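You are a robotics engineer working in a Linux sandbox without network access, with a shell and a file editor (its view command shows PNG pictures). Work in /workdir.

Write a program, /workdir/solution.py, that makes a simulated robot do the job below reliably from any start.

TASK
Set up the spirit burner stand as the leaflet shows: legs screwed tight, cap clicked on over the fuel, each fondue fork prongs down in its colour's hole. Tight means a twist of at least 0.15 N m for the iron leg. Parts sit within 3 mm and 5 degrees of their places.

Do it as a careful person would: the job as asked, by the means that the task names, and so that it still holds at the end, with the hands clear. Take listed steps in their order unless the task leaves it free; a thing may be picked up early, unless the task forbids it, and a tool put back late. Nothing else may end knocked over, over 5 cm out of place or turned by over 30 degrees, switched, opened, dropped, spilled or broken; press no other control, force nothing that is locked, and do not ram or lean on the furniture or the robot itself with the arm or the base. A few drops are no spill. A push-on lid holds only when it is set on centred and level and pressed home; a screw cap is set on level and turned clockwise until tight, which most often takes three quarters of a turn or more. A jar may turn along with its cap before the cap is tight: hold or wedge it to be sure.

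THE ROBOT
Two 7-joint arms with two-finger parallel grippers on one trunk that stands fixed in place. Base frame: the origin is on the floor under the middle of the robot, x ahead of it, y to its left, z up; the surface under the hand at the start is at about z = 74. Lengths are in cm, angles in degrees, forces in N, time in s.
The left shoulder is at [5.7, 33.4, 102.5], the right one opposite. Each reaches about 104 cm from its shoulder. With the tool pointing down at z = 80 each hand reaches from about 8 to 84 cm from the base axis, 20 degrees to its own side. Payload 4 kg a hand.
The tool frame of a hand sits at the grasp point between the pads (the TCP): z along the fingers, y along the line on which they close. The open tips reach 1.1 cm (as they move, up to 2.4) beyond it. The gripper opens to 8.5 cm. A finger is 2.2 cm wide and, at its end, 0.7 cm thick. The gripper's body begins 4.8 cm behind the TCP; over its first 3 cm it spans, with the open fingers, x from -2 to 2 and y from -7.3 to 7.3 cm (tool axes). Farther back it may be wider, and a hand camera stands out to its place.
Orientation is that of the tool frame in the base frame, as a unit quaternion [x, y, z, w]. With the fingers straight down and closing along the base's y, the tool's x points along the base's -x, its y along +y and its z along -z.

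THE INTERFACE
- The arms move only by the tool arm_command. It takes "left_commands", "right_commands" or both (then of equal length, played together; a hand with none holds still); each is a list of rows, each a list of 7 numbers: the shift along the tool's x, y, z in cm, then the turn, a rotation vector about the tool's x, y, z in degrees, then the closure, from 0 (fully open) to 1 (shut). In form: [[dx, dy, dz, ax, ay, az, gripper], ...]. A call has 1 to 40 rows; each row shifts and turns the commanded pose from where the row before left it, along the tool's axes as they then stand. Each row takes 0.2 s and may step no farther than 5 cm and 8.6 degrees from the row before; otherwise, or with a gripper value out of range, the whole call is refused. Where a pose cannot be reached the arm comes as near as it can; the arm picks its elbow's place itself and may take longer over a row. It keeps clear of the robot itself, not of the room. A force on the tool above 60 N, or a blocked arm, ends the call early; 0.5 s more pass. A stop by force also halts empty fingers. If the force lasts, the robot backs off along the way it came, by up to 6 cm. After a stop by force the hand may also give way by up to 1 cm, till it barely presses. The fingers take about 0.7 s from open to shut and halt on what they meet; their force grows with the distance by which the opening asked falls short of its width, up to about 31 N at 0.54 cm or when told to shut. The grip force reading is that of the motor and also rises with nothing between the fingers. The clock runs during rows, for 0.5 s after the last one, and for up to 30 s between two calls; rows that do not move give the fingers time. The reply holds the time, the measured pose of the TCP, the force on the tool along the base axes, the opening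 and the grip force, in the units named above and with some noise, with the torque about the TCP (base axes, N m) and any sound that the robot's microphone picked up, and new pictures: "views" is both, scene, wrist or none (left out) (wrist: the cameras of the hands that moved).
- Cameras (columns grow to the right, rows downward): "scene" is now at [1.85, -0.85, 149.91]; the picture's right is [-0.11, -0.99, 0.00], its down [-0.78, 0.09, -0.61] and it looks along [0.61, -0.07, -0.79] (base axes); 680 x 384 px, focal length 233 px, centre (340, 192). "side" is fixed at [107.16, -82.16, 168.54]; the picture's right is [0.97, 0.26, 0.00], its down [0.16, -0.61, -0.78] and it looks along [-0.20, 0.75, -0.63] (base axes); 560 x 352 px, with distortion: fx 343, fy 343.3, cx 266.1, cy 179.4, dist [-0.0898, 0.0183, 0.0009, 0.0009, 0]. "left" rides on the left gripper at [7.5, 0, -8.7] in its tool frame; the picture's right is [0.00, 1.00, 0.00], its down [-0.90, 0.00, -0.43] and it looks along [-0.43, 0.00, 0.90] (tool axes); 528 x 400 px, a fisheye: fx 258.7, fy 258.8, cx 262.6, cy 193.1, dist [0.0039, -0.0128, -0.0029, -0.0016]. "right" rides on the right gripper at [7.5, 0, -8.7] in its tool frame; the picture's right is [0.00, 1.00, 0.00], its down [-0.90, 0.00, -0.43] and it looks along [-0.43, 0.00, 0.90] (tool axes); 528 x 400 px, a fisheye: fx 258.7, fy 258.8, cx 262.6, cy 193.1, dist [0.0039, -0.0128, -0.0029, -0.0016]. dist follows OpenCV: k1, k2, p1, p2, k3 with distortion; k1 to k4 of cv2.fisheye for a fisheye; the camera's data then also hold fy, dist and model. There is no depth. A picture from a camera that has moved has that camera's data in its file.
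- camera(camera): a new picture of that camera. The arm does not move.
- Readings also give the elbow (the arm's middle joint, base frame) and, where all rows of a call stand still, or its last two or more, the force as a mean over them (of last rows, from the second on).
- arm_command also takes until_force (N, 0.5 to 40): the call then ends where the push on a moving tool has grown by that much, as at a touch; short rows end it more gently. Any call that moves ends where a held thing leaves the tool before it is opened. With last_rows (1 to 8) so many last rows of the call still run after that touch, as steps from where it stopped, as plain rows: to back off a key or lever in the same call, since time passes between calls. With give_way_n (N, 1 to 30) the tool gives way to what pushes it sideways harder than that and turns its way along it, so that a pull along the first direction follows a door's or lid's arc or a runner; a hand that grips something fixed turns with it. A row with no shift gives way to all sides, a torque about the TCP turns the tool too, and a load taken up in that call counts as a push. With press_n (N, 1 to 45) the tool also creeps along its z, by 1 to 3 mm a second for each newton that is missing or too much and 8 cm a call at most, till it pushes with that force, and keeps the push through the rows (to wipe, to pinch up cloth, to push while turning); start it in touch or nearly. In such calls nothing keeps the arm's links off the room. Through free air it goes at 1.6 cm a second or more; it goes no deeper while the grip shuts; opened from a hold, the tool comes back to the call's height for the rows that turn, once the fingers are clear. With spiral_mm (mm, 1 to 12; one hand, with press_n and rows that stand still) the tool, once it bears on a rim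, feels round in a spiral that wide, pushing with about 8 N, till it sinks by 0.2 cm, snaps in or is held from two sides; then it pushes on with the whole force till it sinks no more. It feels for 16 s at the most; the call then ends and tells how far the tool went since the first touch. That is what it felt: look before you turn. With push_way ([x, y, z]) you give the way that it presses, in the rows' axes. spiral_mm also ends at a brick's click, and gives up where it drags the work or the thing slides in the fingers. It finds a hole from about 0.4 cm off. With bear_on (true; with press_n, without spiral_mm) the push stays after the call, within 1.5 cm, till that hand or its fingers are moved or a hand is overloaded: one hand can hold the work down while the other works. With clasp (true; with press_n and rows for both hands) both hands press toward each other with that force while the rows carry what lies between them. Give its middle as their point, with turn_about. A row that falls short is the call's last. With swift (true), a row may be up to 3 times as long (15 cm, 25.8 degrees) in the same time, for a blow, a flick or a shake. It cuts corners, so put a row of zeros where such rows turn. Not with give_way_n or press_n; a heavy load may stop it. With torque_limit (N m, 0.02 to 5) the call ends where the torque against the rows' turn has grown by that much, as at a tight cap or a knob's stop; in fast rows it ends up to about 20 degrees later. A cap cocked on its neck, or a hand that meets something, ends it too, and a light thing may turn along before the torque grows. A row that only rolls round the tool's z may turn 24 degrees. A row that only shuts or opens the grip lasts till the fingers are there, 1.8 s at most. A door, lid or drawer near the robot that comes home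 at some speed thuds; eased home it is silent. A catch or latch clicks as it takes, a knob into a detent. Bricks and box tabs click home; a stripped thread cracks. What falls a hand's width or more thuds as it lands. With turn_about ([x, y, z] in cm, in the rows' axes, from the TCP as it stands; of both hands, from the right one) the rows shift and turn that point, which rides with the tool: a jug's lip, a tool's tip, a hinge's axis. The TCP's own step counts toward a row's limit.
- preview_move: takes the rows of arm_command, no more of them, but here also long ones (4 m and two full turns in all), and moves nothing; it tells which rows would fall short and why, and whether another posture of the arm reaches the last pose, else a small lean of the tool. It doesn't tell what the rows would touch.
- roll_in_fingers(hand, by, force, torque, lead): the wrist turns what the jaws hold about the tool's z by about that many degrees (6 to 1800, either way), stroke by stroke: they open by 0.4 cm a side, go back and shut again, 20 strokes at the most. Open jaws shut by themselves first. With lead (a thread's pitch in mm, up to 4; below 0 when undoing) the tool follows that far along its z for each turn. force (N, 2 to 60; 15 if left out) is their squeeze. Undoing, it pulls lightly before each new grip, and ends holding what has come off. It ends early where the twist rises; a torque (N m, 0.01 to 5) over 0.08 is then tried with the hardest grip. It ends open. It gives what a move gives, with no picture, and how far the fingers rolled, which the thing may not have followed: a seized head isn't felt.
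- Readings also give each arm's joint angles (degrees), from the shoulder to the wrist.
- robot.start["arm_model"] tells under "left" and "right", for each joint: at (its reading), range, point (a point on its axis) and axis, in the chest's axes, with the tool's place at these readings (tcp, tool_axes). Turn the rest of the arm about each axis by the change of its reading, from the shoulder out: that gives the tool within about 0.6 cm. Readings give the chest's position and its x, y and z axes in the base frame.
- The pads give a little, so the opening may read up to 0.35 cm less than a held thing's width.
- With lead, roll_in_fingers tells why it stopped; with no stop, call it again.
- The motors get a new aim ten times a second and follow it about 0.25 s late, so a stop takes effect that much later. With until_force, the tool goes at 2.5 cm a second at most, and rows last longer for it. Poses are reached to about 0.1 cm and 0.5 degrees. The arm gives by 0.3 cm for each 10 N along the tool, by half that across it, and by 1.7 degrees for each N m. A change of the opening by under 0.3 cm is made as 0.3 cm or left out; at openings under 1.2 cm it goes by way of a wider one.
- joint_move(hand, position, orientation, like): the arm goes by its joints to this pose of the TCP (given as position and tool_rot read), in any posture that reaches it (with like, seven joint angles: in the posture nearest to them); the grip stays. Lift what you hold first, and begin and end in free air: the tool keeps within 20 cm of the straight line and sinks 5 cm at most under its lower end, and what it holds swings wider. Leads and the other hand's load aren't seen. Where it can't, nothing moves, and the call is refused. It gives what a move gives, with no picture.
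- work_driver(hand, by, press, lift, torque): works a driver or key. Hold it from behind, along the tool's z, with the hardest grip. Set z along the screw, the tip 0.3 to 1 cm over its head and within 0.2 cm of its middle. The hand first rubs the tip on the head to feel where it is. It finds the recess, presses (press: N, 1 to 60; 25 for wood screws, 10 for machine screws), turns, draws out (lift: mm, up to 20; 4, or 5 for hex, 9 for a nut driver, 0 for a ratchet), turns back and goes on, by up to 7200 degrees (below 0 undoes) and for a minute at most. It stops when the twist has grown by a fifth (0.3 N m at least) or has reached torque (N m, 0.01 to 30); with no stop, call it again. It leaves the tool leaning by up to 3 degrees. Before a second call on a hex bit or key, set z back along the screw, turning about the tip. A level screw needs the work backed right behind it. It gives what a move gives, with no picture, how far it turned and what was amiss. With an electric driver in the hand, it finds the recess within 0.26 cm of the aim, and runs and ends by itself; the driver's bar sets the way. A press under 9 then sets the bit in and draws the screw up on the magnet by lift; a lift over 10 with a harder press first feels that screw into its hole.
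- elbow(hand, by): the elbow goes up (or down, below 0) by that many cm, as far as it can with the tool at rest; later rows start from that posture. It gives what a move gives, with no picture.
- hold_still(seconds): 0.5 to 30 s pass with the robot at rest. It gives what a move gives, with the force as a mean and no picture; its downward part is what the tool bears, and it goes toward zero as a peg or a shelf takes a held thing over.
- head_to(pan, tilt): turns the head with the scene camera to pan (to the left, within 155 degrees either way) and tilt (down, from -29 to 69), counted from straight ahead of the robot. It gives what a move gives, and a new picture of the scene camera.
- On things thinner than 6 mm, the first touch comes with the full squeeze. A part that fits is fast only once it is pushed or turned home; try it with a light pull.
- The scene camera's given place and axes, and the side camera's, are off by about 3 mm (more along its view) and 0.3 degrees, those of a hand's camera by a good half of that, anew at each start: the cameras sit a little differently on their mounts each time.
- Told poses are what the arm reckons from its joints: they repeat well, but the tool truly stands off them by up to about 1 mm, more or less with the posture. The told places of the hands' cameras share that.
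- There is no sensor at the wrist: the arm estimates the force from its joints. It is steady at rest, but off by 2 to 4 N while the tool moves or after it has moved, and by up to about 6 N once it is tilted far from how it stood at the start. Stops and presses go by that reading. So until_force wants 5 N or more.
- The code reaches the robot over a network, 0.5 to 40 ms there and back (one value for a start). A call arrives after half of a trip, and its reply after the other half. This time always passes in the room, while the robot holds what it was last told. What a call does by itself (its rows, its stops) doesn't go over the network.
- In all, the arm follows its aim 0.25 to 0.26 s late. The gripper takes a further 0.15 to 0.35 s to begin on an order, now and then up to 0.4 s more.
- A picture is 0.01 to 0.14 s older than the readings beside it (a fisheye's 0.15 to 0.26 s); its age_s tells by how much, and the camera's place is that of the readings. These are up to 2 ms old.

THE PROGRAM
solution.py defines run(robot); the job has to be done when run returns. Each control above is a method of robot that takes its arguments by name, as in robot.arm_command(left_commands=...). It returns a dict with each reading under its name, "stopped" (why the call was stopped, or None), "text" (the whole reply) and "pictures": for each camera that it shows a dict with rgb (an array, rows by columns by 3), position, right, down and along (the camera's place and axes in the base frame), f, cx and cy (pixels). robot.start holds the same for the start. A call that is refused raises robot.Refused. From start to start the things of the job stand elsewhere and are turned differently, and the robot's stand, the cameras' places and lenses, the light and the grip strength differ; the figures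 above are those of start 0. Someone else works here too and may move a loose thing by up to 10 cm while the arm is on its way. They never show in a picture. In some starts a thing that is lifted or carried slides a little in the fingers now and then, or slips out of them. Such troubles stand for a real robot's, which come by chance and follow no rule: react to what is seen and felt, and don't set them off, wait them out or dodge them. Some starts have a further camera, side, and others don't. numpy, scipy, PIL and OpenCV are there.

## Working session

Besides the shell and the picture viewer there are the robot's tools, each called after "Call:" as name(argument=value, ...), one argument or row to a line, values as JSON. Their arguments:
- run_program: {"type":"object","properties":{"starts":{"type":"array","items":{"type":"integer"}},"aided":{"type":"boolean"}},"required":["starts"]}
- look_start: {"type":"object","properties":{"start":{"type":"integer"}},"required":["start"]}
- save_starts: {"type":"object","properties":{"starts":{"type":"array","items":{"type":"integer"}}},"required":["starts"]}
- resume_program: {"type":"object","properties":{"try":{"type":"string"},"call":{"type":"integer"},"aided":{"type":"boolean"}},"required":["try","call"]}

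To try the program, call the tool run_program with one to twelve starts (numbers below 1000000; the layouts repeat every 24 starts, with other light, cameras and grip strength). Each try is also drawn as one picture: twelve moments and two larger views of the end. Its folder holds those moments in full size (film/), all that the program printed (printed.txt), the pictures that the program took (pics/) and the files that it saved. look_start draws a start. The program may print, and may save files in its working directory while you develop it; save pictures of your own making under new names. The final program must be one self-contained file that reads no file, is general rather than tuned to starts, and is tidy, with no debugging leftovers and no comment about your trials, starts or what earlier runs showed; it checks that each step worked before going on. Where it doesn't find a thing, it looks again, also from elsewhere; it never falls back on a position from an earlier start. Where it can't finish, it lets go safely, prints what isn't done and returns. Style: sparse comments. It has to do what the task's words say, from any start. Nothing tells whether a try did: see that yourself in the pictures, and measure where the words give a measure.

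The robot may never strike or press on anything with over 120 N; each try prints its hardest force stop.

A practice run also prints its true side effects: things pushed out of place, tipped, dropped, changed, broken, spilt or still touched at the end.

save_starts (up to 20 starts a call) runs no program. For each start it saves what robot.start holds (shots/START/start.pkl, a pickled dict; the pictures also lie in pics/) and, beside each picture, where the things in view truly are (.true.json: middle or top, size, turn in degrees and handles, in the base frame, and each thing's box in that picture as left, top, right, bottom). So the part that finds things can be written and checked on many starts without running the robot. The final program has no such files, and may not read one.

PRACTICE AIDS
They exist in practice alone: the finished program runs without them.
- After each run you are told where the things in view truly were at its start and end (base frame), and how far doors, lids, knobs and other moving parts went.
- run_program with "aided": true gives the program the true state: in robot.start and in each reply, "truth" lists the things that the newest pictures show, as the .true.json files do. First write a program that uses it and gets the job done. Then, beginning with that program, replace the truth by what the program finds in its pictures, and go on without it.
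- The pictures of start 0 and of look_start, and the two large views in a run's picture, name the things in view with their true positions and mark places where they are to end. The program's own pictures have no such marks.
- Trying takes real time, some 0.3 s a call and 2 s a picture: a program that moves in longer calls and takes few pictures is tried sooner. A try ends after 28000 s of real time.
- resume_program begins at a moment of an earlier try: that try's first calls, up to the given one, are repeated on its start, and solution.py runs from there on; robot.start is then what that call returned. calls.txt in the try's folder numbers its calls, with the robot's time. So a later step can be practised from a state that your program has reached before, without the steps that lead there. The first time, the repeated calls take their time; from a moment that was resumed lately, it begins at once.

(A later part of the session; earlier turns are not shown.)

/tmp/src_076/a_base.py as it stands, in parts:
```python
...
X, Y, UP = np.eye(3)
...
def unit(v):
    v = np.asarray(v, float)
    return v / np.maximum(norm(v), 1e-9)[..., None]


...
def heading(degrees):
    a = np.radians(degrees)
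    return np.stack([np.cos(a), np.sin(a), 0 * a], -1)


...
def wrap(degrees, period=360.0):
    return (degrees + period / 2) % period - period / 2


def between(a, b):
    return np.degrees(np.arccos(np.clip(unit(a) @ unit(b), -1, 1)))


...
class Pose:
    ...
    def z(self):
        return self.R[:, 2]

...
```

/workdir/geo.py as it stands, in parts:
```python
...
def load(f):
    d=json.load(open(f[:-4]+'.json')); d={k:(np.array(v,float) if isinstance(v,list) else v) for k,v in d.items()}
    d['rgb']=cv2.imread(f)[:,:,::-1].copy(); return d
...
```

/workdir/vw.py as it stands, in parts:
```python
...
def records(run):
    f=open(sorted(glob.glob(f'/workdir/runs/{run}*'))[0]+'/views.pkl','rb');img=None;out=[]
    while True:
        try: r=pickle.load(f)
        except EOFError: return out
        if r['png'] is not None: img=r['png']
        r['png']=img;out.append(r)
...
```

```bash
cd /workdir && cat vw.py; sed -n '/^class Sight/,/def locate/p' src/h_sight.py; sed -n '/^class Ring/,/^class Pot/p' src/e_parts.py; python t124.py | head -5; nproc
```

```text
from lib import *
def records(run):
    f=open(sorted(glob.glob(f'/workdir/runs/{run}*'))[0]+'/views.pkl','rb');img=None;out=[]
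    while True:
        try: r=pickle.load(f)
        except EOFError: return out
        if r['png'] is not None: img=r['png']
        r['png']=img;out.append(r)
def view_of(r,mask=True):
    v=View.__new__(View);v.rgb=cv2.imdecode(r['png'],1).astype(np.float32);v.pose=Pose(*r['cam']);v.tool=Pose(*r['tool']);v.focal,v.centre,v.lens=r['lens'];v.free=cv2.imdecode(r['free'],0);return v
def world_of(r):
    w=World()
    for t in w.things:
        if t.name in r['world']: t.pose=Pose(*r['world'][t.name]);t.sure=True
    return w,[t for t in w.things if t.name==r['name']][0]
def draw(v,pose,edges,found,label,px=480,full=False,gain=1.3):
    E=pose@edges[:,:3];found=np.zeros(len(E),bool) if found is None or len(found)!=len(E) else found
    P=v.project(E) if len(E) else np.array([[264,200.]]);c=(P.min(0)+P.max(0))/2;r=int(np.ptp(P,axis=0).max()/2*1.15+14)
    if full or r>170: c,r=(264,264),264
    S=max(1,round(px/2/r));im=show(v,[],S,gain)
    cs,_=cv2.findContours(cv2.resize(v.free,None,fx=S,fy=S,interpolation=cv2.INTER_NEAREST),cv2.RETR_LIST,cv2.CHAIN_APPROX_NONE);cv2.drawContours(im,cs,-1,(255,120,0),1)
    for u,k in zip(P,found): x,y=np.round((u+.5)*S-1).astype(int);cv2.rectangle(im,(x,y),(x+1,y+1),(0,255,0) if k else (0,0,255),-1)
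    im=np.pad(im,((300*S,)*2,(300*S,)*2,(0,0)));x,y=((np.array(c)-r+300)*S).astype(int);im=cv2.resize(im[y:y+2*r*S,x:x+2*r*S],(px,px),interpolation=cv2.INTER_AREA)
    cv2.putText(im,label,(4,16),0,.5,(0,255,255),1);return im
if __name__=='__main__':
    R=records(sys.argv[1]);ims=[]
    for a in sys.argv[2:]:
        full=a.endswith('f');n,_,name=a.rstrip('f').partition(':')
        rs=[r for r in R if r['n']==int(n) and name in r['name']]
        r=rs[-1] if name else rs[0]
        ims.append(draw(view_of(r),Pose(*r['pose']),r['edges'],r['found'],f"{r['n']} {r['name']} {r['score']:.2f}",480 if len(sys.argv)>5 else 640,full))
    mont(ims,'v/a.png',min(4,len(ims)))
class Sight:
    """Keeps the world's poses in line with the pictures."""

    def __init__(self, world, arms=()):
        self.world, self.arms = world, arms

    def painted(self, view, skip=()):
        """The view's paints, with the arms and the things not skipped blanked out."""
        view = copy.copy(view)
        view.free = view.free.copy()
        for arm in self.arms:
            if view.tool is None or norm(arm.pose.p - view.tool.p) > 5:
                for *centre, radius in arm.spheres():
                    if (centre - view.pose.p) @ view.pose.z > radius + 3:
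                        view.hide(centre + radius * BALL, 1)
        for thing in self.world.known(skip):
            self.blank(view, thing)
        points = lattice(np.arange(28, 92, 1.5), np.arange(-57, 58, 1.5), [TABLE])
        points = points[self.world.room(points[:, None], 0.0, [self.world.leaflet]) > 1]
        pixels = view.project(points)
        near = view.sees(pixels) & (norm(points - view.pose.p) < 1.6 * (view.pose.p[2] - TABLE))
        colours = view.sample(view.rgb, pixels)[near]
        return Painted(view, np.median(colours if len(colours) > 20 else view.rgb[view.free > 0], 0))

    def blank(self, view, thing):
        world = self.world
        opaque = {world.board: [Board.block], world.leaflet: [Leaflet.sheet, Leaflet.foot], world.rest: []}
        for solid in opaque.get(thing, thing.solids):
            points = thing.pose @ solid.skin()
            points = points[unit(points - view.pose.p) @ view.pose.z > 0.25]
            if len(points) > 2:
                view.hide(points, 0)

    def matches(self, thing, painted, low, high, count, least):
        view, found = painted.view, [match for look in thing.looks for match in painted.search(look, low, high, count)]
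        poses = [level for score, pose in sorted(found, key=lambda match: -match[0]) if score > least
                 for level in self.levels(thing, thing.turned_right(pose, view), view.pose.p)]
        twins = [other for other in self.world.known([thing]) if type(other) is type(thing) is Leg]
        return [pose for pose in poses if not any(leg.is_at(pose) for leg in twins)]

    def levels(self, thing, pose, eye):
        """A pose found as if on the table, raised along the line of sight where it may lie on something."""
        for base in (self.world.board, self.world.rest):
            if base.pose is not None and isinstance(thing, Part):
                plate = base.solids[0]
                raised = at_level(thing, pose, eye, (pose @ thing.pivot)[2] + 2 * plate.half[2])
                local = (base.pose @ plate.frame).inverse()
                overlap = [(plate.half - np.abs(local @ level @ thing.skin))[:, :2].min(1).max()
                           for level in (pose, raised)]
                if max(overlap) > 0:
                    return [raised] if min(overlap) > 2 else [pose, raised]
        return [pose]

    def find_table(self, view):
        """Bounds the table top by the stretch in which most is wood, along x and along y."""
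        world, painted = self.world, self.painted(view)
        xs, ys = (np.arange(world.low[i], world.high[i]) for i in (0, 1))
        wood = view.sample(painted.map("wood"), view.project(lattice(xs, ys, [TABLE]))).reshape(len(ys), len(xs))
        shares = wood[np.abs(ys) < 45].mean(0), wood[:, np.abs(xs - 60) < 30].mean(1)
        for i, (places, share) in enumerate(zip((xs, ys), shares)):
            total = np.cumsum(share - 0.3)
            last = np.argmax(total - np.minimum.accumulate(total))
            world.low[i], world.high[i] = places[np.argmin(total[:last + 1])], places[last]

    def leaflet_in(self, view):
        """How plainly the leaflet shows, by its paints and its edges together, and where."""
        world, leaflet = self.world, self.world.leaflet
        painted = self.painted(view, world.things)

        def rated(start):
            fit = self.fit(leaflet, [view], start, leaflet.slack, WIDE[1:])
            paints = max(painted.agreement(look.patches, fit.pose.p[None], fit.pose.R[None])[0]
                         for look in leaflet.looks)
            return fit.score * paints, flat(at_height(fit.pose.p, TABLE), fit.pose.yaw)

        found = [rated(leaflet.pose)] if leaflet.pose else []
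        if not found or found[0][0] < PLAIN:
            found += [rated(pose) for look in leaflet.looks
                      for _, pose in painted.search(look, world.low, world.high + 5 * X[:2], 6)]
        return max(found, key=lambda pair: pair[0])

    def survey(self, view, wanted=None, least=0.55):
        """Looks for the loose things in a wide view; those that are not where they were become unsure."""
        world = self.world
        order = [world.board, world.pot, world.ring, world.rest, *world.forks,
                 world.cup, world.cap, world.tin, *world.legs]
        loose = [thing for thing in order if thing.home is None and thing in (wanted or order)]
        painted = self.painted(view, loose)
        for thing in sorted(loose, key=lambda thing: not thing.sure):
            if thing.pose is not None and painted.near(thing.look_for(thing.pose), thing.pose) > 0.42:
                self.blank(painted.view, thing)
                continue
            high = np.minimum(world.high - 2, [100, 90])
            poses = [pose for pose in self.matches(thing, painted, world.low + 2, high, 4, least)
                     if not any(thing.alike(pose, other) for other in thing.refuted)]
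            if thing.sure or isinstance(thing, Broad) and thing.upset and thing.pose is not None:
                thing.sure, thing.hints = False, poses[:2]
            elif poses:
                world.put(thing, poses[0])
                self.blank(painted.view, thing)

    def fit(self, thing, views, pose, slack, reaches, frame=None, skip=()):
        return Fit(views, thing.outline, pose, slack, reaches, frame or Pose(pose @ thing.pivot),
                   lambda points, eye: self.world.in_sight(points, eye, [thing, *skip]),
                   0.7 if isinstance(thing, Fork) and not slack[2] else 0.2)

    def refined(self, thing, view, pose, slack, reaches):
        fit = self.fit(thing, [view], pose, slack, reaches)
        pose = thing.turned_right(fit.pose, view) if isinstance(thing, Ring) else fit.pose
        fit = self.fit(thing, [view], pose, slack, NARROW)
        fit.score *= self.world.on_table(fit.pose @ thing.pivot[None], 2)
        return fit

    def gap(self, part, pose):
        return self.world.room((pose @ part.skin)[None], 0.0, [part])[0]

    def askew(self, part, view, pose):
        """Poses in which a part may lie aslant on something beside this one."""
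        if self.gap(part, pose) > 1.5:
            return []
        point = pose @ part.pivot
        ray = (view.pose.p - point) / (view.pose.p - point)[2]
        return [pose.about(point, turn(heading(way), tilt)) + ray * rise
                for way, tilt in ((0, 0), *((way, 14) for way in range(0, 360, 60))) for rise in (-1, 0, 1)]

    def tumbled(self, leg, view, reach):
        """Poses in which a leg may lean on something, going by the brass and iron that show."""
        painted = self.painted(view, [leg, *(part for part in self.world.parts if isinstance(part, (Round, Ring)))])
        look, middle, eye, found = Leg.looks[0], leg.centre[:2], view.pose.p, []
        for _, spot in painted.search(Leg.glint, middle - reach, middle + reach):
            ray = unit(spot.p - eye)
            level = unit(np.cross(ray, UP + 0.01))
            sides = np.array([turn(ray, degrees) @ level for degrees in range(0, 360, 6)])
            for slope, height in itertools.product(heading(np.arange(-60, 61, 12)), TABLE + np.arange(1.5, 9)):
                axes = slope[0] * np.cross(ray, sides) + slope[1] * ray
                R = np.stack([np.cross(sides, axes), sides, axes], -1)
                feet = eye + ray * (height - eye[2]) / ray[2] - Leg.collar * axes
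                score = painted.agreement(look.keys + look.patches, feet, R)
                found.append((score.max(), Pose(feet[np.argmax(score)], R[np.argmax(score)])))
        return [pose for score, pose in sorted(found, key=lambda match: -match[0])[:20] if score > 0.4]

    def lying_on(self, part, view, best, guess, reach):
        """The fit of a part that rests aslant on something, if that is plainly better than the best level one."""
        places = [best.pose] if best.score > 0.5 else [guess] if part.is_at(guess) else [guess, part.pose]
        starts = [start for place in places for start in self.askew(part, view, place)]
        starts += self.tumbled(part, view, reach) if isinstance(part, Leg) else []
        fits = [self.refined(part, view, pose, part.slack + ASLANT, WIDE[1:]) for pose in starts]
        fits = [fit for fit in fits if fit.score > 0.65 and fit.matched > 1.2 * best.matched
                and (fit.pose @ part.skin)[:, 2].min() > TABLE - 0.4]
        return max(fits, key=lambda fit: fit.matched, default=best)

    def flattened(self, part, view, best):
        """The level fit in place of a slanting one, unless it is plainly worse."""
        pose, eye = part.levelled(part.nearest(best.pose)), view.pose.p
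        if between(pose.z, best.pose.z) < 0.5:
            return best
        best = self.refined(part, view, part.nearest(best.pose), part.slack, NARROW)
        pose = at_level(part, pose, eye, (part.look_for(pose).stance @ part.pivot)[2])
        level = best_of([self.refined(part, view, start, part.slack, WIDE[1:])
                         for start in self.levels(part, pose, eye)])
        return level if level.matched > 0.86 * best.matched else best

    def traced(self, part, painted, poses, slack):
        """The best fit of a round part within 2.4 cm of any of the poses, sought by its edges."""
        view, steps, found = painted.view, np.arange(-2.4, 2.5, 0.3), []
        shifts = lattice(steps, steps, [0])
        for pose in poses:
            edges = moved(part.outline(pose.inverse() @ view.pose.p)[::3], pose)
            merits = (view.contrast(edges, shifts) - 0.4).sum(1)
            found.append((merits.max(), pose + shifts[np.argmax(merits)]))
        starts = [pose for _, pose in sorted(found, key=lambda match: -match[0])[:16]]
        starts += [pose.about(pose @ part.middle, turn(UP, 180)) for pose in starts if abs(pose.z[2]) < 0.1]
        fits = [self.refined(part, view, pose, slack, WIDE[2:]) for pose in starts]
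        return max(fits, key=lambda fit: (part.fills(fit.pose, painted), fit.merit))

    def overturned(self, part, view, reach):
        """The best fit of a round part in any level stance or, if that is poor, leaning on something."""
        painted, tiles = self.painted(view, [part]), np.arange(2.5 - reach, reach, 5)
        poses = [flat(spot, yaw) @ (look.stance + -look.pivot * [1, 1, 0])
                 for look in part.looks for spot in part.centre * [1, 1, 0] + lattice(tiles, tiles, [0])
                 for yaw in (range(0, 360, 15) if abs(look.stance.z[2]) < 0.7 else [0])]
        poses = [level for pose in poses for level in self.levels(part, pose, view.pose.p)]
        best = self.traced(part, painted, poses, part.slack)
        if best.score < 0.8 and part.upset:
            other = self.traced(part, painted, part.propped(best.pose @ part.middle), part.slack + ASLANT)
            best = other if other.merit > best.merit + 15 else best
        return best

    def fallen(self, part, view, reach):
        """The best fit of a broad part at any slant, up to the stand's top; it must rest on something."""
        painted, steps = self.painted(view, self.world.things), np.arange(-reach, reach, 1.3)
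        spots = part.centre * [1, 1, 0] + lattice(steps, steps, np.arange(TABLE, STAND_TOP + 2, 2))
        found = []
        for R in part.slants:
            p = spots[spots[:, 2] + (part.skin @ R[2]).min() > TABLE - 1]
            score = painted.agreement(part.traits, p, np.broadcast_to(R, (len(p), 3, 3)))
            found.append((score.max(), Pose(p[np.argmax(score)], R) @ flat([0, 0, 0], part.pose.yaw)))
        starts = [pose for _, pose in sorted(found, key=lambda match: -match[0])[:20]]
        fits = [self.refined(part, view, pose, part.slack + 2 * ASLANT, WIDE) for pose in starts]
        for fit in fits:
            fit.score *= (fit.pose @ part.skin)[:, 2].min() < TABLE + 1 or self.gap(part, fit.pose) < 2
        return max(fits, key=lambda fit: fit.merit)

    def by_handle(self, pot, view, pose, slack):
        """The fit with the handle where its paint shows or, if it does not, where it was."""
        yaw = pot.handle_in(pose, self.painted(view, self.world.things))
        if yaw is None:
            return self.refined(pot, view, pose @ flat([0, 0, 0], (pose.inverse() @ pot.pose).yaw), slack, NARROW)
        # The gleam along the handle passes for an edge.
        fits = [self.refined(pot, view, pose @ flat([0, 0, 0], yaw + off), slack, NARROW) for off in (0, 4, -4)]
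        return max(fits, key=lambda fit: fit.merit + 6 * (fit is fits[0]))

    def bedded(self, fork, view, best):
        """A fork may lie on a rest that has been overlooked or, once it has fallen, with its shaft on an edge."""
        def lying_at(height, slant):
            pose = at_level(fork, fork.levelled(best.pose), view.pose.p, TABLE + height)
            pose = pose.about(pose @ fork.pivot, turn(unit(np.cross(UP, pose.z)), slant))
            return self.refined(fork, view, pose, fork.slack + ASLANT / 4 * bool(slant), WIDE[1:])

        if (best.pose @ fork.pivot)[2] < TABLE + 1:
            best = max(best, lying_at(2.1, 0), key=lambda fit: fit.score + 0.06 * (fit is best))
        raised = (best.pose @ fork.pivot)[2] > TABLE + 1.5
        if fork.has_fallen and raised and best.score < 0.75 and self.gap(fork, best.pose) < 1.5:
            fits = [lying_at(1.2, slant) for slant in (3, 6, 9)]
            best = max(best, *fits, key=lambda fit: fit.score - 0.05 * (fit is best))
        return best

    def leaning(self, fork, view):
        """The best fit of a fork that leans on the rim of its hole."""
        rim = Pose(self.world.board.pose @ Board.holes[fork.colour])
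        upright = Pose(rim.p - 5 * UP, align(fork.pose.z, UP) @ fork.pose.R)
        starts = [upright.about(rim.p, turn(np.cross(UP, way), 4)) + 0.25 * way
                  for way in heading(np.arange(0, 360, 45))]
        return best_of([self.fit(fork, [view], start, [0.08, 0.08, 0.05, 3, 3, 8], WIDE[1:], rim) for start in starts])

    def nearby(self, thing, view, reach):
        """The best fit at the known place or, failing that, within reach of it."""
        aloft = isinstance(thing, Broad) and thing.upset and thing.pose.p[2] > TABLE + 2.5
        slack = thing.slack + ASLANT / 2 * (aloft or between(thing.pose.z, thing.levelled(thing.pose).z) > 2)
        best = self.refined(thing, view, thing.pose, slack, NARROW if thing.sure else WIDE)
        starts = [thing.pose]
        if best.score < (0.7 if thing.sure else 0.9) and reach and not (thing.upset and isinstance(thing, Round)):
            middle, painted = (thing.pose @ thing.pivot)[:2], self.painted(view, [thing])
            starts = self.matches(thing, painted, middle - reach, middle + reach, 1, 0.3)[:4] or starts
            best = best_of([best, *(self.refined(thing, view, pose, thing.slack, WIDE) for pose in starts)])
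        if (best.score < 0.7 or thing.upset) and reach and isinstance(thing, Round):
            other = self.overturned(thing, view, 5 if thing.sure and best.score > 0.7 else reach)
            best = other if other.merit > best.merit + 15 * thing.sure else best
        if (best.score < 0.7 or thing.upset and not thing.sure) and reach and isinstance(thing, Broad):
            other = self.fallen(thing, view, reach)
            best = other if other.merit > best.merit + 15 else best
        if isinstance(thing, Fork) and not thing.sure:
            best = self.refined(thing, view, thing.turned_right(best.pose, view), slack, WIDE[2:])
        if best.score < 0.8 and reach and isinstance(thing, Leg) and best.pose.z[2] < 0.7:
            best = best_of([best, self.refined(thing, view, thing.spun(best.pose), thing.slack, WIDE[1:])])
        if best.score < 0.5 and not thing.sure:
            best = best_of([best, *(self.refined(thing, view, thing.pose + shift, thing.slack, WIDE[1:])
                                    for shift in 1.2 * heading(np.arange(0, 360, 60)))])
        if isinstance(thing, Pot):
            best = self.by_handle(thing, view, best.pose, slack)
        if not reach or not isinstance(thing, Part):
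            return best
        if best.score < 0.7 or isinstance(thing, Leg) and self.gap(thing, best.pose) < -0.5:
            best = self.lying_on(thing, view, best, starts[0], reach)
        best = self.flattened(thing, view, best)
        return self.bedded(thing, view, best) if isinstance(thing, Fork) else best

    def locate(self, thing, view, reach=13):
class Ring(Broad):
    solids = (drum(7.8, 0, 0.82), drum(5.6, 0.82, 1.5), drum(3.75, 0, 0.82))
    width, gape, symmetry = 4.05, 6.2, 120
    steady, sliding = vec(0.05, 0.1, 0.1, 1.5, 0.5, 0.5), vec(0.3, 0.15, 0.5, 6, 6, 3)
    traits = [patch("iron", np.r_[around(7.2, 1, 24), around(4.5, 1, 16)]), patch("ground", around(9, 0.5, 24))]
    looks = [Look([*traits, patch("ground", around(2.3, 0.5))], step=1.0)]
    track = np.array([[around(6.4, 0.82, 720) + radius * heading(np.arange(720) / 2 + way) for way in range(0, 360, 24)]
                      for radius in (0.3, 0.58, 0.8)])

    def outline(self, eye):
        return np.r_[self.solids[0].outline(eye, (DARK, BLUISH), 0.5),
                     wall(circle(3.75, 0.82, (DARK, BLUISH), count=48, inward=True), 0.82, eye)]

    def turned_right(self, pose, view):
        """The pose turned so that its holes lie where they show; unlike a gleam, a hole has a sharp rim."""
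        def step(a, b, gain):
            return np.tanh(gain * norm(a - b) / (b.mean(2) + 25)).mean(0)

        pixels, sight = view.project(pose @ self.track), view.pose.p - pose @ self.track[0].mean(0)
        inside, border, outside = view.sample(view.rgb, pixels)
        iron = ndimage.median_filter(border, (1, 61, 1), mode="wrap")
        odd = step(inside, iron, 8) - step(border, iron, 8)
        match = (odd + 2 * step(inside, border, 5) - 2 * step(outside, border, 5)) / 3
        seen = view.sees(pixels).all((0, 1))
        size = (seen * (sight @ pose.z) ** 2 / norm(sight) ** 4).reshape(3, 240)
        plain = (match.reshape(3, 240) * size).sum(0) / np.maximum(size.sum(0), size.max() / 2 + 1e-9)
        if plain.max() < 0.25:
            return pose
        near = np.argmax(plain) + np.arange(-4, 5)
        return pose @ flat([0, 0, 0], wrap(np.average(near, weights=np.exp(20 * plain[near % 240])) / 2 - 90, 120))

    def trued(self, pose, view, pads):
        return self.turned_right(pose, view)

    def holds(self, pose, fine):
        """Where it has fallen on the stand, barely open fingers may still find room somewhere round it."""
        if fine or not self.upset:
            return super().holds(pose, fine)
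        grasps = [(pinch(5.78 * heading(way), way + side, tilt, self.width, floor), 1 + 3 * floor + abs(tilt) / 30)
                  for way in range(0, 360, 10) for side in (90, -90)
                  for tilt in range(-36, 37, 12) for floor in (0.12, 0.32)]
        return [*super().holds(pose, fine), Hold(HERE, self.width, 5.2, grasps)]

    def grasps(self, pose, fine):
        """Across the flat, with one of the holes under the camera."""
        found, tilts = [], (0, 12, -12, 24, -24)
        for hole, side, off, tilt in itertools.product((90, 210, 330), (1, -1), (60, 45, 75, 30), tilts):
            way = pose.yaw + hole + side * off
            tool = pinch(pose.p + 5.78 * heading(way), way + 90 * side, tilt, self.width, pose.p[2] + 0.12)
            found.append((tool, abs(tilt) / (8 if fine else 30) + abs(off - 60) / 40))
        return found


class Pot(Broad):
67 66
own(out,side) true(out,side) err(cam) ring(out,side) tilt(out,side) tooltilt later(out,side) score
[-0.11 -0.02 -0.    0.01 -0.16  0.01 -0.06 -0.03  0.09  0.11  4.17  0.01  0.03  0.83]
[0.11 0.12 0.11 0.11 0.08 0.07 0.05 0.09 0.58 0.9  7.37 0.13 0.13 0.09]
[[-0.54 -0.12 -0.32  0.05 -0.28  0.05 -0.13 -0.07 -0.26  0.78  0.31 -0.2  -0.05  0.88]
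2
```

```bash
cd /workdir && cat src/d_solid.py | sed -n '/^def fit_edges/,$p' | head -5; grep -n "^def \|^class \|    def " src/c_view.py src/c_wpaint.py src/d_solid.py src/h_sight.py; cat mk.sh; ls *.py | grep -v "^t[0-9]"
```

```text
src/c_view.py:5:def finger_tip(opening):
src/c_view.py:10:def box_edges(low, high, count=7):
src/c_view.py:16:class View:
src/c_view.py:19:    def __init__(self, picture, mount=MOUNT, opening=None):
src/c_view.py:37:    def project(self, points):
src/c_view.py:46:    def sample(self, image, pixels):
src/c_view.py:53:    def sees(self, pixels):
src/c_view.py:56:    def contrast(self, edges, shifts):
src/c_view.py:63:    def hide(self, points, border=3):
src/c_view.py:68:    def hide_gripper(self, opening):
src/c_view.py:85:def edge(points, tangent, outward, tone):
src/c_view.py:90:def moved(edges, pose):
src/c_view.py:94:def segment(a, b, outward, tone, spacing=0.4):
src/c_view.py:100:def circle(radius, z, tone, centre=(0, 0), count=72, inward=False):
src/c_view.py:105:def facing(edges, eye):
src/c_view.py:110:def wall(top, depth, eye):
src/c_view.py:117:def wire(a, b, width, eye, spacing=0.3):
src/c_view.py:122:def edge_profiles(view, edges, pose, reach):
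src/c_view.py:133:    def across(track, along):
src/c_view.py:151:def nudged(pose, x, frame):
src/c_view.py:156:class Fit:
src/c_view.py:162:    def __init__(self, views, outline, pose, slack, reaches, frame, in_sight=None, fringe=0.2):
src/c_view.py:183:    def matched(self):
src/c_view.py:187:    def merit(self):
src/c_view.py:192:    def measure(view, outline, start, x, frame, reach, in_sight):
src/c_wpaint.py:26:def patch(paint, points, normals=(0, 0, 0)):
src/c_wpaint.py:32:def rim(points, inward, depth=2):
src/c_wpaint.py:37:def around(radius, z, count=12, centre=(0, 0)):
src/c_wpaint.py:41:def lattice(xs, ys, zs):
src/c_wpaint.py:45:class Painted:
src/c_wpaint.py:48:    def __init__(self, view, table_colour):
src/c_wpaint.py:53:    def map(self, paint):
src/c_wpaint.py:60:    def shown(self, paint, pixels):
src/c_wpaint.py:71:    def shade(self, points):
src/c_wpaint.py:77:    def match(self, patches, stance, spots):
src/c_wpaint.py:84:    def agreement(self, patches, p, R):
src/c_wpaint.py:95:    def near(self, look, pose):
src/c_wpaint.py:102:    def search(self, look, low, high, count=1):
src/c_wpaint.py:128:class Look:
src/c_wpaint.py:131:    def __init__(self, keys, patches=(), stance=flat([0, 0, TABLE]), pivot=(0, 0, 0), period=360, turn=10, step=0.6):
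src/d_solid.py:3:class Solid:
src/d_solid.py:6:    def __init__(self, low, high, drum=False, bevel=0.0, R=np.eye(3)):
src/d_solid.py:11:    def distance(self, pose, points):
src/d_solid.py:19:    def crossing(self, pose, points, eye):
src/d_solid.py:33:    def skin(self):
src/d_solid.py:42:    def outline(self, eye, tone, spacing=0.3):
src/d_solid.py:65:def drum(radius, bottom, top, centre=(0, 0)):
src/d_solid.py:73:def unhidden(edges, eye, solids):
src/d_solid.py:79:class Lathe:
src/d_solid.py:82:    def __init__(self, *profile):
src/d_solid.py:85:    def first_met(self, points, ways):
src/d_solid.py:92:    def outline(self, eye, tone, spacing=0.2):
src/h_sight.py:9:def best_of(fits):
src/h_sight.py:13:def at_level(thing, pose, eye, height):
src/h_sight.py:19:class Sight:
src/h_sight.py:22:    def __init__(self, world, arms=()):
src/h_sight.py:25:    def painted(self, view, skip=()):
src/h_sight.py:43:    def blank(self, view, thing):
src/h_sight.py:52:    def matches(self, thing, painted, low, high, count, least):
src/h_sight.py:59:    def levels(self, thing, pose, eye):
src/h_sight.py:72:    def find_table(self, view):
src/h_sight.py:83:    def leaflet_in(self, view):
src/h_sight.py:88:        def rated(start):
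src/h_sight.py:100:    def survey(self, view, wanted=None, least=0.55):
src/h_sight.py:120:    def fit(self, thing, views, pose, slack, reaches, frame=None, skip=()):
src/h_sight.py:125:    def refined(self, thing, view, pose, slack, reaches):
src/h_sight.py:132:    def gap(self, part, pose):
src/h_sight.py:135:    def askew(self, part, view, pose):
src/h_sight.py:144:    def tumbled(self, leg, view, reach):
src/h_sight.py:160:    def lying_on(self, part, view, best, guess, reach):
src/h_sight.py:170:    def flattened(self, part, view, best):
src/h_sight.py:181:    def traced(self, part, painted, poses, slack):
src/h_sight.py:194:    def overturned(self, part, view, reach):
src/h_sight.py:207:    def fallen(self, part, view, reach):
src/h_sight.py:222:    def by_handle(self, pot, view, pose, slack):
src/h_sight.py:231:    def bedded(self, fork, view, best):
src/h_sight.py:233:        def lying_at(height, slant):
src/h_sight.py:246:    def leaning(self, fork, view):
src/h_sight.py:254:    def nearby(self, thing, view, reach):
src/h_sight.py:286:    def locate(self, thing, view, reach=13):
#!/bin/bash
# mk.sh [steps] [run call done]: with run, the world is rebuilt as logged before that call
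cd /workdir; cat src/[a-y]_*.py > solution.py; echo -e "\n\nSTEPS = ${1:-12}" >> solution.py
if [ -n "$2" ]; then python - $2 $3 $4 >> solution.py <<'PY'
from vw import *
r=[r for r in records(sys.argv[1]) if r['n']<=int(sys.argv[2])][-1]
m=json.loads(json.dumps(start(0)['arm_model'],default=lambda a:np.asarray(a).tolist()))
print('RESUME =',dict(world={k:(v[0].tolist(),v[1].tolist()) for k,v in r['world'].items()},done=int(sys.argv[3]),model=m))
PY
else echo "RESUME = None" >> solution.py; fi
cat dev_log.py >> solution.py; python -c "import ast;ast.parse(open('solution.py').read())"
base.py
cal0.py
chk.py
dev_data.py
dev_drop.py
dev_log.py
dry.py
e1.py
e2.py
e3.py
e4.py
e5.py
e6.py
e7.py
e8.py
ed.py
exp1.py
exp_common.py
geo.py
heads.py
lib.py
lp.py
mkres.py
mkres2.py
mont.py
p1.py
p2.py
p3.py
p4.py
p5.py
p6.py
r1.py
r10.py
r11.py
r12.py
r13.py
r2.py
r3.py
r4.py
r5.py
r6.py
r7.py
r8.py
r9.py
reg.py
sb.py
sb2.py
solution.py
sv.py
tr.py
tune.py
vw.py
x_flip.py
x_leaf.py
x_regrip.py
x_upset.py
```

```bash
cd /workdir && sed -n '16,46p;122,230p' src/c_view.py; sed -n '/^class Board/,/^class Rest/p' src/e_parts.py | head -60; sed -n '/    def locate/,$p' src/h_sight.py
```

```text
class View:
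    """One picture with its camera's geometry; a hand's view knows the tool's pose too."""

    def __init__(self, picture, mount=MOUNT, opening=None):
        self.rgb = np.asarray(picture["rgb"], np.float32)[..., :3]
        axes = np.array([picture["right"], picture["down"], picture["along"]], float).T
        self.pose = Pose(picture["position"], Rotation.from_matrix(axes).as_matrix())
        self.focal = vec(picture["f"], picture.get("fy", picture["f"]))
        self.centre = vec(picture["cx"], picture["cy"])
        self.lens = picture["dist"] if picture.get("model") == "fisheye" else None
        self.free = np.zeros(self.rgb.shape[:2], np.uint8)
        self.free[2:-2, 2:-2] = 1
        self.tool = None
        if self.lens is not None:
            rows, columns = np.indices(self.free.shape)
            self.free[np.hypot(columns - self.centre[0], rows - self.centre[1]) > 262] = 0
            self.tool = self.pose @ MOUNT.inverse()
            self.pose = self.tool @ mount
            if opening is not None:
                self.hide_gripper(opening)

    def project(self, points):
        local = (np.asarray(points, float) - self.pose.p) @ self.pose.R
        if self.lens is None:
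            return self.centre + self.focal * local[..., :2] / np.maximum(local[..., 2:], 1e-3)
        off = norm(local[..., :2]) + 1e-12
        angle = np.minimum(np.arctan2(off, local[..., 2]), 1.6)
        bent = angle * np.polyval([*self.lens[::-1], 1], angle * angle)
        return self.centre + self.focal * local[..., :2] * (bent / off)[..., None]

    def sample(self, image, pixels):
def edge_profiles(view, edges, pose, reach):
    """How sharply the tone falls outward across each edge, within reach pixels of it."""
    points = pose @ edges[:, :3]
    pixels = view.project(points)
    along = unit(view.project(points + 0.01 * edges[:, 3:6] @ pose.R.T) - pixels)
    normal = along[:, ::-1] * [1, -1]
    out = 100 * (normal * (view.project(points + 0.01 * edges[:, 6:9] @ pose.R.T) - pixels)).sum(1)
    normal *= np.where(out < 0, -1, 1)[:, None]
    steps = np.arange(-reach - 3, reach + 3.1, 0.5)
    track = pixels[:, None] + steps[:, None] * normal[:, None]

    def across(track, along):
        return sum(view.sample(view.rgb, track + k * along[:, None]) for k in (-1, 0, 1)) / 3

    colours = across(track, along)
    tones = colours @ edges[:, 9:18].reshape(-1, 3, 3).transpose(0, 2, 1)
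    fall = -5 * ndimage.gaussian_filter1d(tones, 1.6, axis=1, order=1, mode="nearest").min(2)
    thin = np.flatnonzero(~edges[:, 9:12].any(1))
    if len(thin):
        aside = (np.maximum(np.abs(out[thin]), 1.6)[:, None] * normal[thin])[:, None]
        left, right = (across(track[thin] + k * aside, along[thin]) for k in (1, -1))
        odd = np.minimum(norm(colours[thin] - left), norm(colours[thin] - right)) - norm(left - right) / 2
        width = np.clip(np.median(np.abs(out[thin])) * 0.6, 1, 5)
        fall[thin] = ndimage.gaussian_filter1d(np.maximum(odd, 0), width, axis=1, mode="nearest")
    level = ndimage.uniform_filter1d(colours.mean(2), 11, axis=1)
    fall = fall / (level + 25) * view.sees(track)
    return pixels, normal, steps[6:-6], fall[:, 6:-6], view.sees(pixels)


def nudged(pose, x, frame):
    """The pose shifted (cm) and turned (degrees) along the axes of a frame and about its origin."""
    return pose.about(frame.p, Rotation.from_rotvec(frame.R @ x[3:6], degrees=True).as_matrix()) + frame.R @ x[:3]


class Fit:
    """Moves a model until its edges lie on those in the views.

    Slack is the spread allowed in the frame, fringe that of the pixels by which all edges show too far out.
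    """

    def __init__(self, views, outline, pose, slack, reaches, frame, in_sight=None, fringe=0.2):
        spread = np.maximum(np.r_[slack, fringe], 1e-5)
        x = np.zeros(7)
        self.pose = pose
        for reach in reaches:
            rows = [self.measure(view, outline, pose, x, frame, reach, in_sight) for view in views]
            J, miss, weight = (np.concatenate(part) for part in zip(*rows))
            self.count = len(miss)
            if self.count < 12:
                self.score = 0.0
                return
            step = np.zeros(7)
            for scale in np.geomspace(max(reach / 2, 0.6), max(reach / 6, 0.45), 7):
                w = weight / (1 + ((miss - J @ step) / scale) ** 2) ** 2
                H = J.T @ (J * w[:, None]) + np.diag(spread ** -2.0)
                step = np.linalg.solve(H, J.T @ (w * miss) - x / spread ** 2)
            x = x + step
            found = (np.abs(miss - J @ step) < 1.0) & (weight > 0.15)
            self.pose, self.score = nudged(pose, x, frame), found.mean()

    @property
    def matched(self):
        return self.score * self.count

    @property
    def merit(self):
        """The edges found less those missed."""
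        return 2 * self.matched - self.count

    @staticmethod
    def measure(view, outline, start, x, frame, reach, in_sight):
        pose = nudged(start, x, frame)
        edges = outline(pose.inverse() @ view.pose.p)
        pixels, normal, steps, fall, seen = edge_profiles(view, edges, pose, reach)
        if in_sight is not None:
            seen &= in_sight(pose @ edges[:, :3], view.pose.p)
        peaks = np.where((fall[:, 1:-1] >= fall[:, :-2]) & (fall[:, 1:-1] > fall[:, 2:]), fall[:, 1:-1], 0)
        best = 1 + np.argmax(peaks / (1 + (steps[1:-1] / reach) ** 2), 1)
        row = np.arange(len(edges))
        a, b, c = fall[row, best - 1], fall[row, best], fall[row, best + 1]
        miss = steps[best] + np.clip(0.25 * (a - c) / np.minimum(a - 2 * b + c, -1e-9), -0.3, 0.3) - x[6]
        strength = np.maximum(peaks[row, best - 1], 0)
        J = [((view.project(nudged(start, x + 0.01 * d, frame) @ edges[:, :3]) - pixels) * normal).sum(1) * 100
             for d in np.eye(7)[:6]]
        weight = strength ** 2 / (strength ** 2 + 0.1 ** 2)
        return np.c_[np.array(J).T, np.ones(len(edges))][seen], miss[seen], weight[seen]
class Board(Thing):
    """Its origin lies under the burner's seat, its x points to the fork block."""
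    plate = Solid([-9.93, -9.45, 0], [17.45, 9.45, 2], bevel=0.15)
    block = Solid([12.5, -8.2, 2], [16.5, 8.2, 7])
    seat = drum(3.05, 2, 2.7)
    studs = 6.4 * heading(vec(90, 210, 330)) + 2 * UP
    solids = (plate, block, seat, *(drum(0.235, 2, 2.8, stud[:2]) for stud in studs))
    holes = {colour: vec(14.5, 4 * i - 6, 7.05) for i, colour in enumerate(TINTS)}
    width, gape, play, pivot = 6.1, 8.4, 2.0, vec(5, 0, 2)
    discs = [patch(colour, around(0.8, 7, 6, hole[:2])) for colour, hole in holes.items()]
    border = [patch("cork", lattice([-9.1, -5, 0, 5], [-8.6, 8.6], [2])),
              patch("wood", np.r_[lattice([-9, -4, 1, 6], [-11.8, 11.8], [1]), lattice([-12.3], [-8, 0, 8], [1])])]
    looks = [Look([patch("cork", np.r_[around(4.5, 2), around(8.3, 2, 20)])], discs[2:] + border, turn=5, step=1.0),
             Look(discs[:1], discs[1:] + 3 * border[:1] + border[1:], pivot=holes["red"], turn=6)]

    def outline(self, eye):
        low = [self.plate.outline(eye, DARK, 1.0), self.seat.outline(eye, (DARK, BLUISH)),
               wall(circle(2.58, 2.7, (DARK, BLUISH), count=48, inward=True), 0.7, eye),
               *(stud.outline(eye, (BRIGHT, BLUISH)) for stud in self.solids[3:])]
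        discs = [circle(1.35, 7.05, TINTS[colour], hole[:2], 24) for colour, hole in self.holes.items()]
        holes = [circle(0.47, 7.05, DARK, hole[:2], 12) for hole in self.holes.values()]
        return np.concatenate([unhidden(np.concatenate(low), eye, [self.block]), *discs, *holes])

    def grasps(self, pose, fine):
        """On the seat, which is so low that leaning fingers must bite with their lower corners."""
        found = []
        for yaw, tilt in itertools.product(range(0, 360, 15), (0, 12, -12, 24, -24, 36, -36)):
            point = pose.p + (0.7 * np.sign(tilt) - tilt / 90) * heading(yaw)
            found.append((pinch(point, yaw, tilt, self.width, pose.p[2] + 2.1), abs(tilt) / 30))
        return found


class Leaflet(Thing):
    """Its origin is the middle of the sheet's lower edge, its x points to the reader."""
    lean = turn(Y, -30)
    sheet, foot = Solid([-0.2, -21, 0], [0.15, 21, 30.5], R=lean), Solid([-19.3, -21, 0], [0, 21, 0.3])
    solids = (sheet, foot, Solid([-19.3, -21, 0], [-7, 21, 12]))
    pivot, slack = vec(-5, 0, 0), vec(2, 2, 0.5, 0.5, 0.5, 6)
    across, high, deep = np.linspace(-18, 18, 7), np.linspace(3, 27, 6), np.linspace(-17, -4, 5)
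    front = [rim(lattice([0], across, [0]), lean @ UP), rim(lattice([0], across, [30.5]) @ lean.T, lean @ -UP),
             rim(lattice([0], [21], high) @ lean.T, -Y), rim(lattice([0], [-21], high) @ lean.T, Y),
             patch("grey", lattice([0], across, [2, 5, 10]) @ lean.T)]
    left, right = lattice(deep, [21], [0]), lattice(deep, [-21], [0])
    rear = [rim(lattice([-19.3], across, [0]), X), rim(left, -Y), rim(right, Y), rim(left, -Y, 14), rim(right, Y, 14),
            patch("card", [-19, 0, 0], -X),
            *(patch("ground", lattice(np.linspace(-18, 6, 7), [side], [0])) for side in (-24, 24))]
    looks = [Look([], front, turn=8, step=2.0), Look([], rear, turn=8, step=2.0)]

    def outline(self, eye):
        return np.r_[self.sheet.outline(eye, (BRIGHT, BLUISH), 1.5),
                     unhidden(self.foot.outline(eye, (DARK, BLUISH), 1), eye, [self.sheet])]


class Rest(Thing):
    def locate(self, thing, view, reach=13):
        """Finds a thing near its known place in a hand's view; tells whether it did."""
        world, stands = self.world, isinstance(thing, Fork) and thing.stands
        fit = self.leaning(thing, view) if stands else self.nearby(thing, view, reach)
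        fitted = [leg for leg in world.legs if leg.home and leg is not thing and isinstance(thing, Leg)]
        astray, on_trust = thing.upset and reach, thing.sure and reach
        doubted = astray or thing is world.cup and fit.score < 0.78
        if doubted and not thing.fills(fit.pose, self.painted(view, [thing])):
            return False
        if thing is world.pot and not thing.has_handle(fit.pose, self.painted(view, world.things), on_trust):
            return False
        least = 0.6 if astray or thing is world.cap and not thing.sure else 0.5
        if fit.score < least or fit.count < 45 or any(leg.is_at(fit.pose) for leg in fitted):
            return False
        world.put(thing, thing.nearest(fit.pose))
        thing.sure = True
        return True
```

```bash
cd /workdir && cat > t132.py <<'EOF'
from vw import *
out=[]
for d in sorted(glob.glob('runs/*/views.pkl')):
    run=d.split('/')[1];R=records(run)
    for i,r in enumerate(R):
        if r['name']=='caquelon' and r['kind']=='locate' and r['pose'][0][2]>85 and r['pose'][1][2,2]>0.999 and r['truth']:
            prev=[q for q in R[:i] if q['name']=='caquelon']
            if not prev or prev[-1]['kind']!='fit': continue
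            ns=sorted({q['n'] for q in prev if q['kind']=='fit'})[-2:]
            two=[[q for q in prev if q['n']==n and q['kind']=='fit'][-1] for n in ns]
            last=[q for q in R[:i] if q['n']==ns[-1]][-1]
            firsts=[[q for q in prev if q['n']==n and q['kind']=='fit'][0] for n in ns]
            names={x['name'] for x in r['truth']}
            if not {'small caquelon','fondue board'}<=names: continue
            out.append(dict(run=run,two=two,firsts=firsts,last=last,after=r))
            break
pickle.dump(out,open('/tmp/pots.pkl','wb'));print(len(out))
o=out[-1];print(o['two'][1].keys());print(o['two'][1]['truth'][:3]);print([ (q['n'],q['kind']) for q in o['two']],o['last']['name'])
EOF
python t132.py
```

```text
64
dict_keys(['n', 'name', 'kind', 'cam', 'tool', 'pose', 'edges', 'found', 'score', 'truth', 'free', 'png', 'lens', 'world'])
[{'name': 'fondue board', 'centre': [61.6, 0.3, 77.5], 'size': [27.5, 19.0, 7.0], 'yaw': -93.0, 'tilt': 0, 'foot_top_z': [74.0, 81.0]}, {'name': 'burner cup', 'centre': [61.8, 4.0, 77.2], 'size': [5.0, 5.0, 2.4], 'yaw': -18.0, 'tilt': 0, 'foot_top_z': [76.0, 78.4]}, {'name': 'fuel tin', 'centre': [61.9, 4.1, 77.8], 'size': [4.1, 4.1, 2.8], 'yaw': 31.0, 'tilt': 0, 'foot_top_z': [76.4, 79.2]}]
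[(553, 'fit'), (556, 'fit')] pot ring
```

```bash
cd /workdir && cat > t133.py <<'EOF'
from vw import *
np.set_printoptions(precision=3,suppress=True,linewidth=170)
D=pickle.load(open('/tmp/pots.pkl','rb'))
def tru(r):
    t={x['name']:x for x in r['truth']}
    if not {'small caquelon','fondue board'}<=set(t): return None
    P,B=t['small caquelon'],t['fondue board']
    return np.array(P['centre'])-3.49*heading(P['yaw'])-3.4*UP,np.array(B['centre'])-3.76*heading(B['yaw'])-3.5*UP,P['yaw'],B['yaw'],P['tilt'],np.array(t['pot ring']['centre']) if 'pot ring' in t else np.full(3,np.nan)
rows=[]
for o in D:
    r=o['two'][1];T=Pose(*r['tool']);a=tru(r);b=tru(o['after'])
    if a is None: continue
    P=Pose(*r['pose']);L=o['last'];B=Pose(*L['world']['board']);G=Pose(*L['pose']) if L['name']=='pot ring' else B
    x=unit(T.R[:,0]*[1,1,0]);out=unit((T.p-P.p)*[1,1,0]);x=unit(np.cross(UP,out)*np.sign(np.cross(UP,out)@x));F=np.c_[x,out,UP]
    rows.append(np.r_[(P.p-a[0])@F,(B.p-a[1])@F,((G.p-a[1])@F)[:2],((a[5]-a[1])@F)[:2],((b[0]-b[1])@F)[:2],(((P.p-G.p)-(a[0]-a[1]))@F)[:2],np.degrees(P.z@F[:,:2]),between(T.z,-UP),wrap(P.yaw-a[2]),wrap(b[2]-b[3]-230),(b[0]-a[0]+P.p-G.p)@F[:,:2]])
A=np.array(rows);names='Px Po Pz Bx Bo Bz Gx Go tGx tGo ENDx ENDo relx relo tiltx tilto tool yawerr endyaw movex moveo'.split()
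print(len(A))
for i,n in enumerate(names): print('%8s mean %6.3f std %6.3f  corr ENDx %5.2f ENDo %5.2f'%(n,np.nanmean(A[:,i]),np.nanstd(A[:,i]),*[np.corrcoef(np.nan_to_num(A[:,i]),A[:,k])[0,1] for k in (10,11)]))
EOF
python t133.py
```

```text
Traceback (most recent call last):
  File "/workdir/t133.py", line 11, in <module>
    r=o['two'][1];T=Pose(*r['tool']);a=tru(r);b=tru(o['after'])
      ~~~~~~~~^^^
IndexError: list index out of range
```

```bash
cd /workdir && python - <<'EOF'
import pickle
D=pickle.load(open('/tmp/pots.pkl','rb'));D=[o for o in D if len(o['two'])==2 and o['two'][1]['pose'][0][2]>85];pickle.dump(D,open('/tmp/pots.pkl','wb'));print(len(D),[o['run'][:3] for o in D])
EOF
python t133.py
```

```text
62 ['056', '056', '056', '056', '056', '056', '056', '056', '056', '056', '056', '056', '059', '059', '059', '059', '059', '059', '059', '059', '059', '059', '059', '059', '060', '060', '060', '060', '060', '060', '060', '060', '060', '060', '060', '060', '063', '063', '063', '063', '063', '063', '063', '063', '063', '063', '063', '063', '068', '068', '068', '068', '068', '068', '075', '075', '075', '075', '075', '075', '075', '075']
62
      Px mean -0.013 std  0.219  corr ENDx -0.14 ENDo -0.06
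      Po mean -0.046 std  0.125  corr ENDx -0.47 ENDo -0.01
      Pz mean  0.086 std  0.440  corr ENDx  0.18 ENDo  0.05
      Bx mean  0.112 std  0.092  corr ENDx  0.18 ENDo -0.12
      Bo mean  0.000 std  0.087  corr ENDx  0.14 ENDo -0.08
      Bz mean -0.000 std  0.000  corr ENDx -0.01 ENDo -0.09
      Gx mean  0.047 std  0.097  corr ENDx  0.23 ENDo -0.03
      Go mean -0.043 std  0.081  corr ENDx  0.15 ENDo -0.02
     tGx mean -0.006 std  0.068  corr ENDx  0.15 ENDo  0.19
     tGo mean  0.009 std  0.053  corr ENDx  0.16 ENDo -0.04
    ENDx mean  0.034 std  0.348  corr ENDx  1.00 ENDo -0.34
    ENDo mean  0.078 std  0.963  corr ENDx -0.34 ENDo  1.00
    relx mean -0.059 std  0.227  corr ENDx -0.23 ENDo -0.05
    relo mean -0.003 std  0.124  corr ENDx -0.57 ENDo -0.00
   tiltx mean  0.705 std  3.042  corr ENDx  0.29 ENDo -0.01
   tilto mean  0.152 std  2.046  corr ENDx  0.59 ENDo -0.01
    tool mean  5.071 std  7.778  corr ENDx  0.05 ENDo -0.02
  yawerr mean  0.075 std  1.801  corr ENDx -0.03 ENDo -0.28
  endyaw mean -0.274 std  1.944  corr ENDx  0.43 ENDo  0.36
   movex mean -0.025 std  0.369  corr ENDx  0.80 ENDo -0.35
   moveo mean  0.075 std  0.971  corr ENDx -0.41 ENDo  0.99
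```

```bash
cd /workdir && sed -i 's/^print(len(A))/A=A[(np.hypot(A[:,10],A[:,11])<0.6)\&(np.abs(A[:,2])<0.5)\&(np.abs(A[:,0])<0.5)];print(len(A))/' t133.py && python t133.py
```

```text
54
      Px mean  0.005 std  0.069  corr ENDx  0.29 ENDo -0.02
      Po mean -0.031 std  0.066  corr ENDx -0.19 ENDo  0.07
      Pz mean -0.043 std  0.067  corr ENDx -0.09 ENDo -0.31
      Bx mean  0.124 std  0.085  corr ENDx  0.67 ENDo -0.19
      Bo mean  0.006 std  0.087  corr ENDx  0.02 ENDo  0.41
      Bz mean -0.000 std  0.000  corr ENDx  0.09 ENDo -0.05
      Gx mean  0.055 std  0.098  corr ENDx  0.81 ENDo -0.03
      Go mean -0.043 std  0.079  corr ENDx  0.01 ENDo  0.58
     tGx mean -0.007 std  0.069  corr ENDx  0.46 ENDo -0.25
     tGo mean  0.008 std  0.050  corr ENDx -0.33 ENDo  0.47
    ENDx mean  0.038 std  0.108  corr ENDx  1.00 ENDo  0.00
    ENDo mean -0.018 std  0.100  corr ENDx  0.00 ENDo  1.00
    relx mean -0.050 std  0.089  corr ENDx -0.66 ENDo  0.02
    relo mean  0.012 std  0.074  corr ENDx -0.18 ENDo -0.55
   tiltx mean  0.114 std  0.341  corr ENDx -0.04 ENDo -0.23
   tilto mean  0.007 std  0.234  corr ENDx  0.05 ENDo -0.10
    tool mean  3.965 std  6.977  corr ENDx -0.25 ENDo -0.12
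  yawerr mean -0.068 std  0.954  corr ENDx -0.08 ENDo -0.17
  endyaw mean -0.259 std  0.865  corr ENDx  0.13 ENDo  0.06
   movex mean -0.012 std  0.083  corr ENDx  0.60 ENDo  0.02
   moveo mean -0.006 std  0.085  corr ENDx -0.16 ENDo  0.69
```

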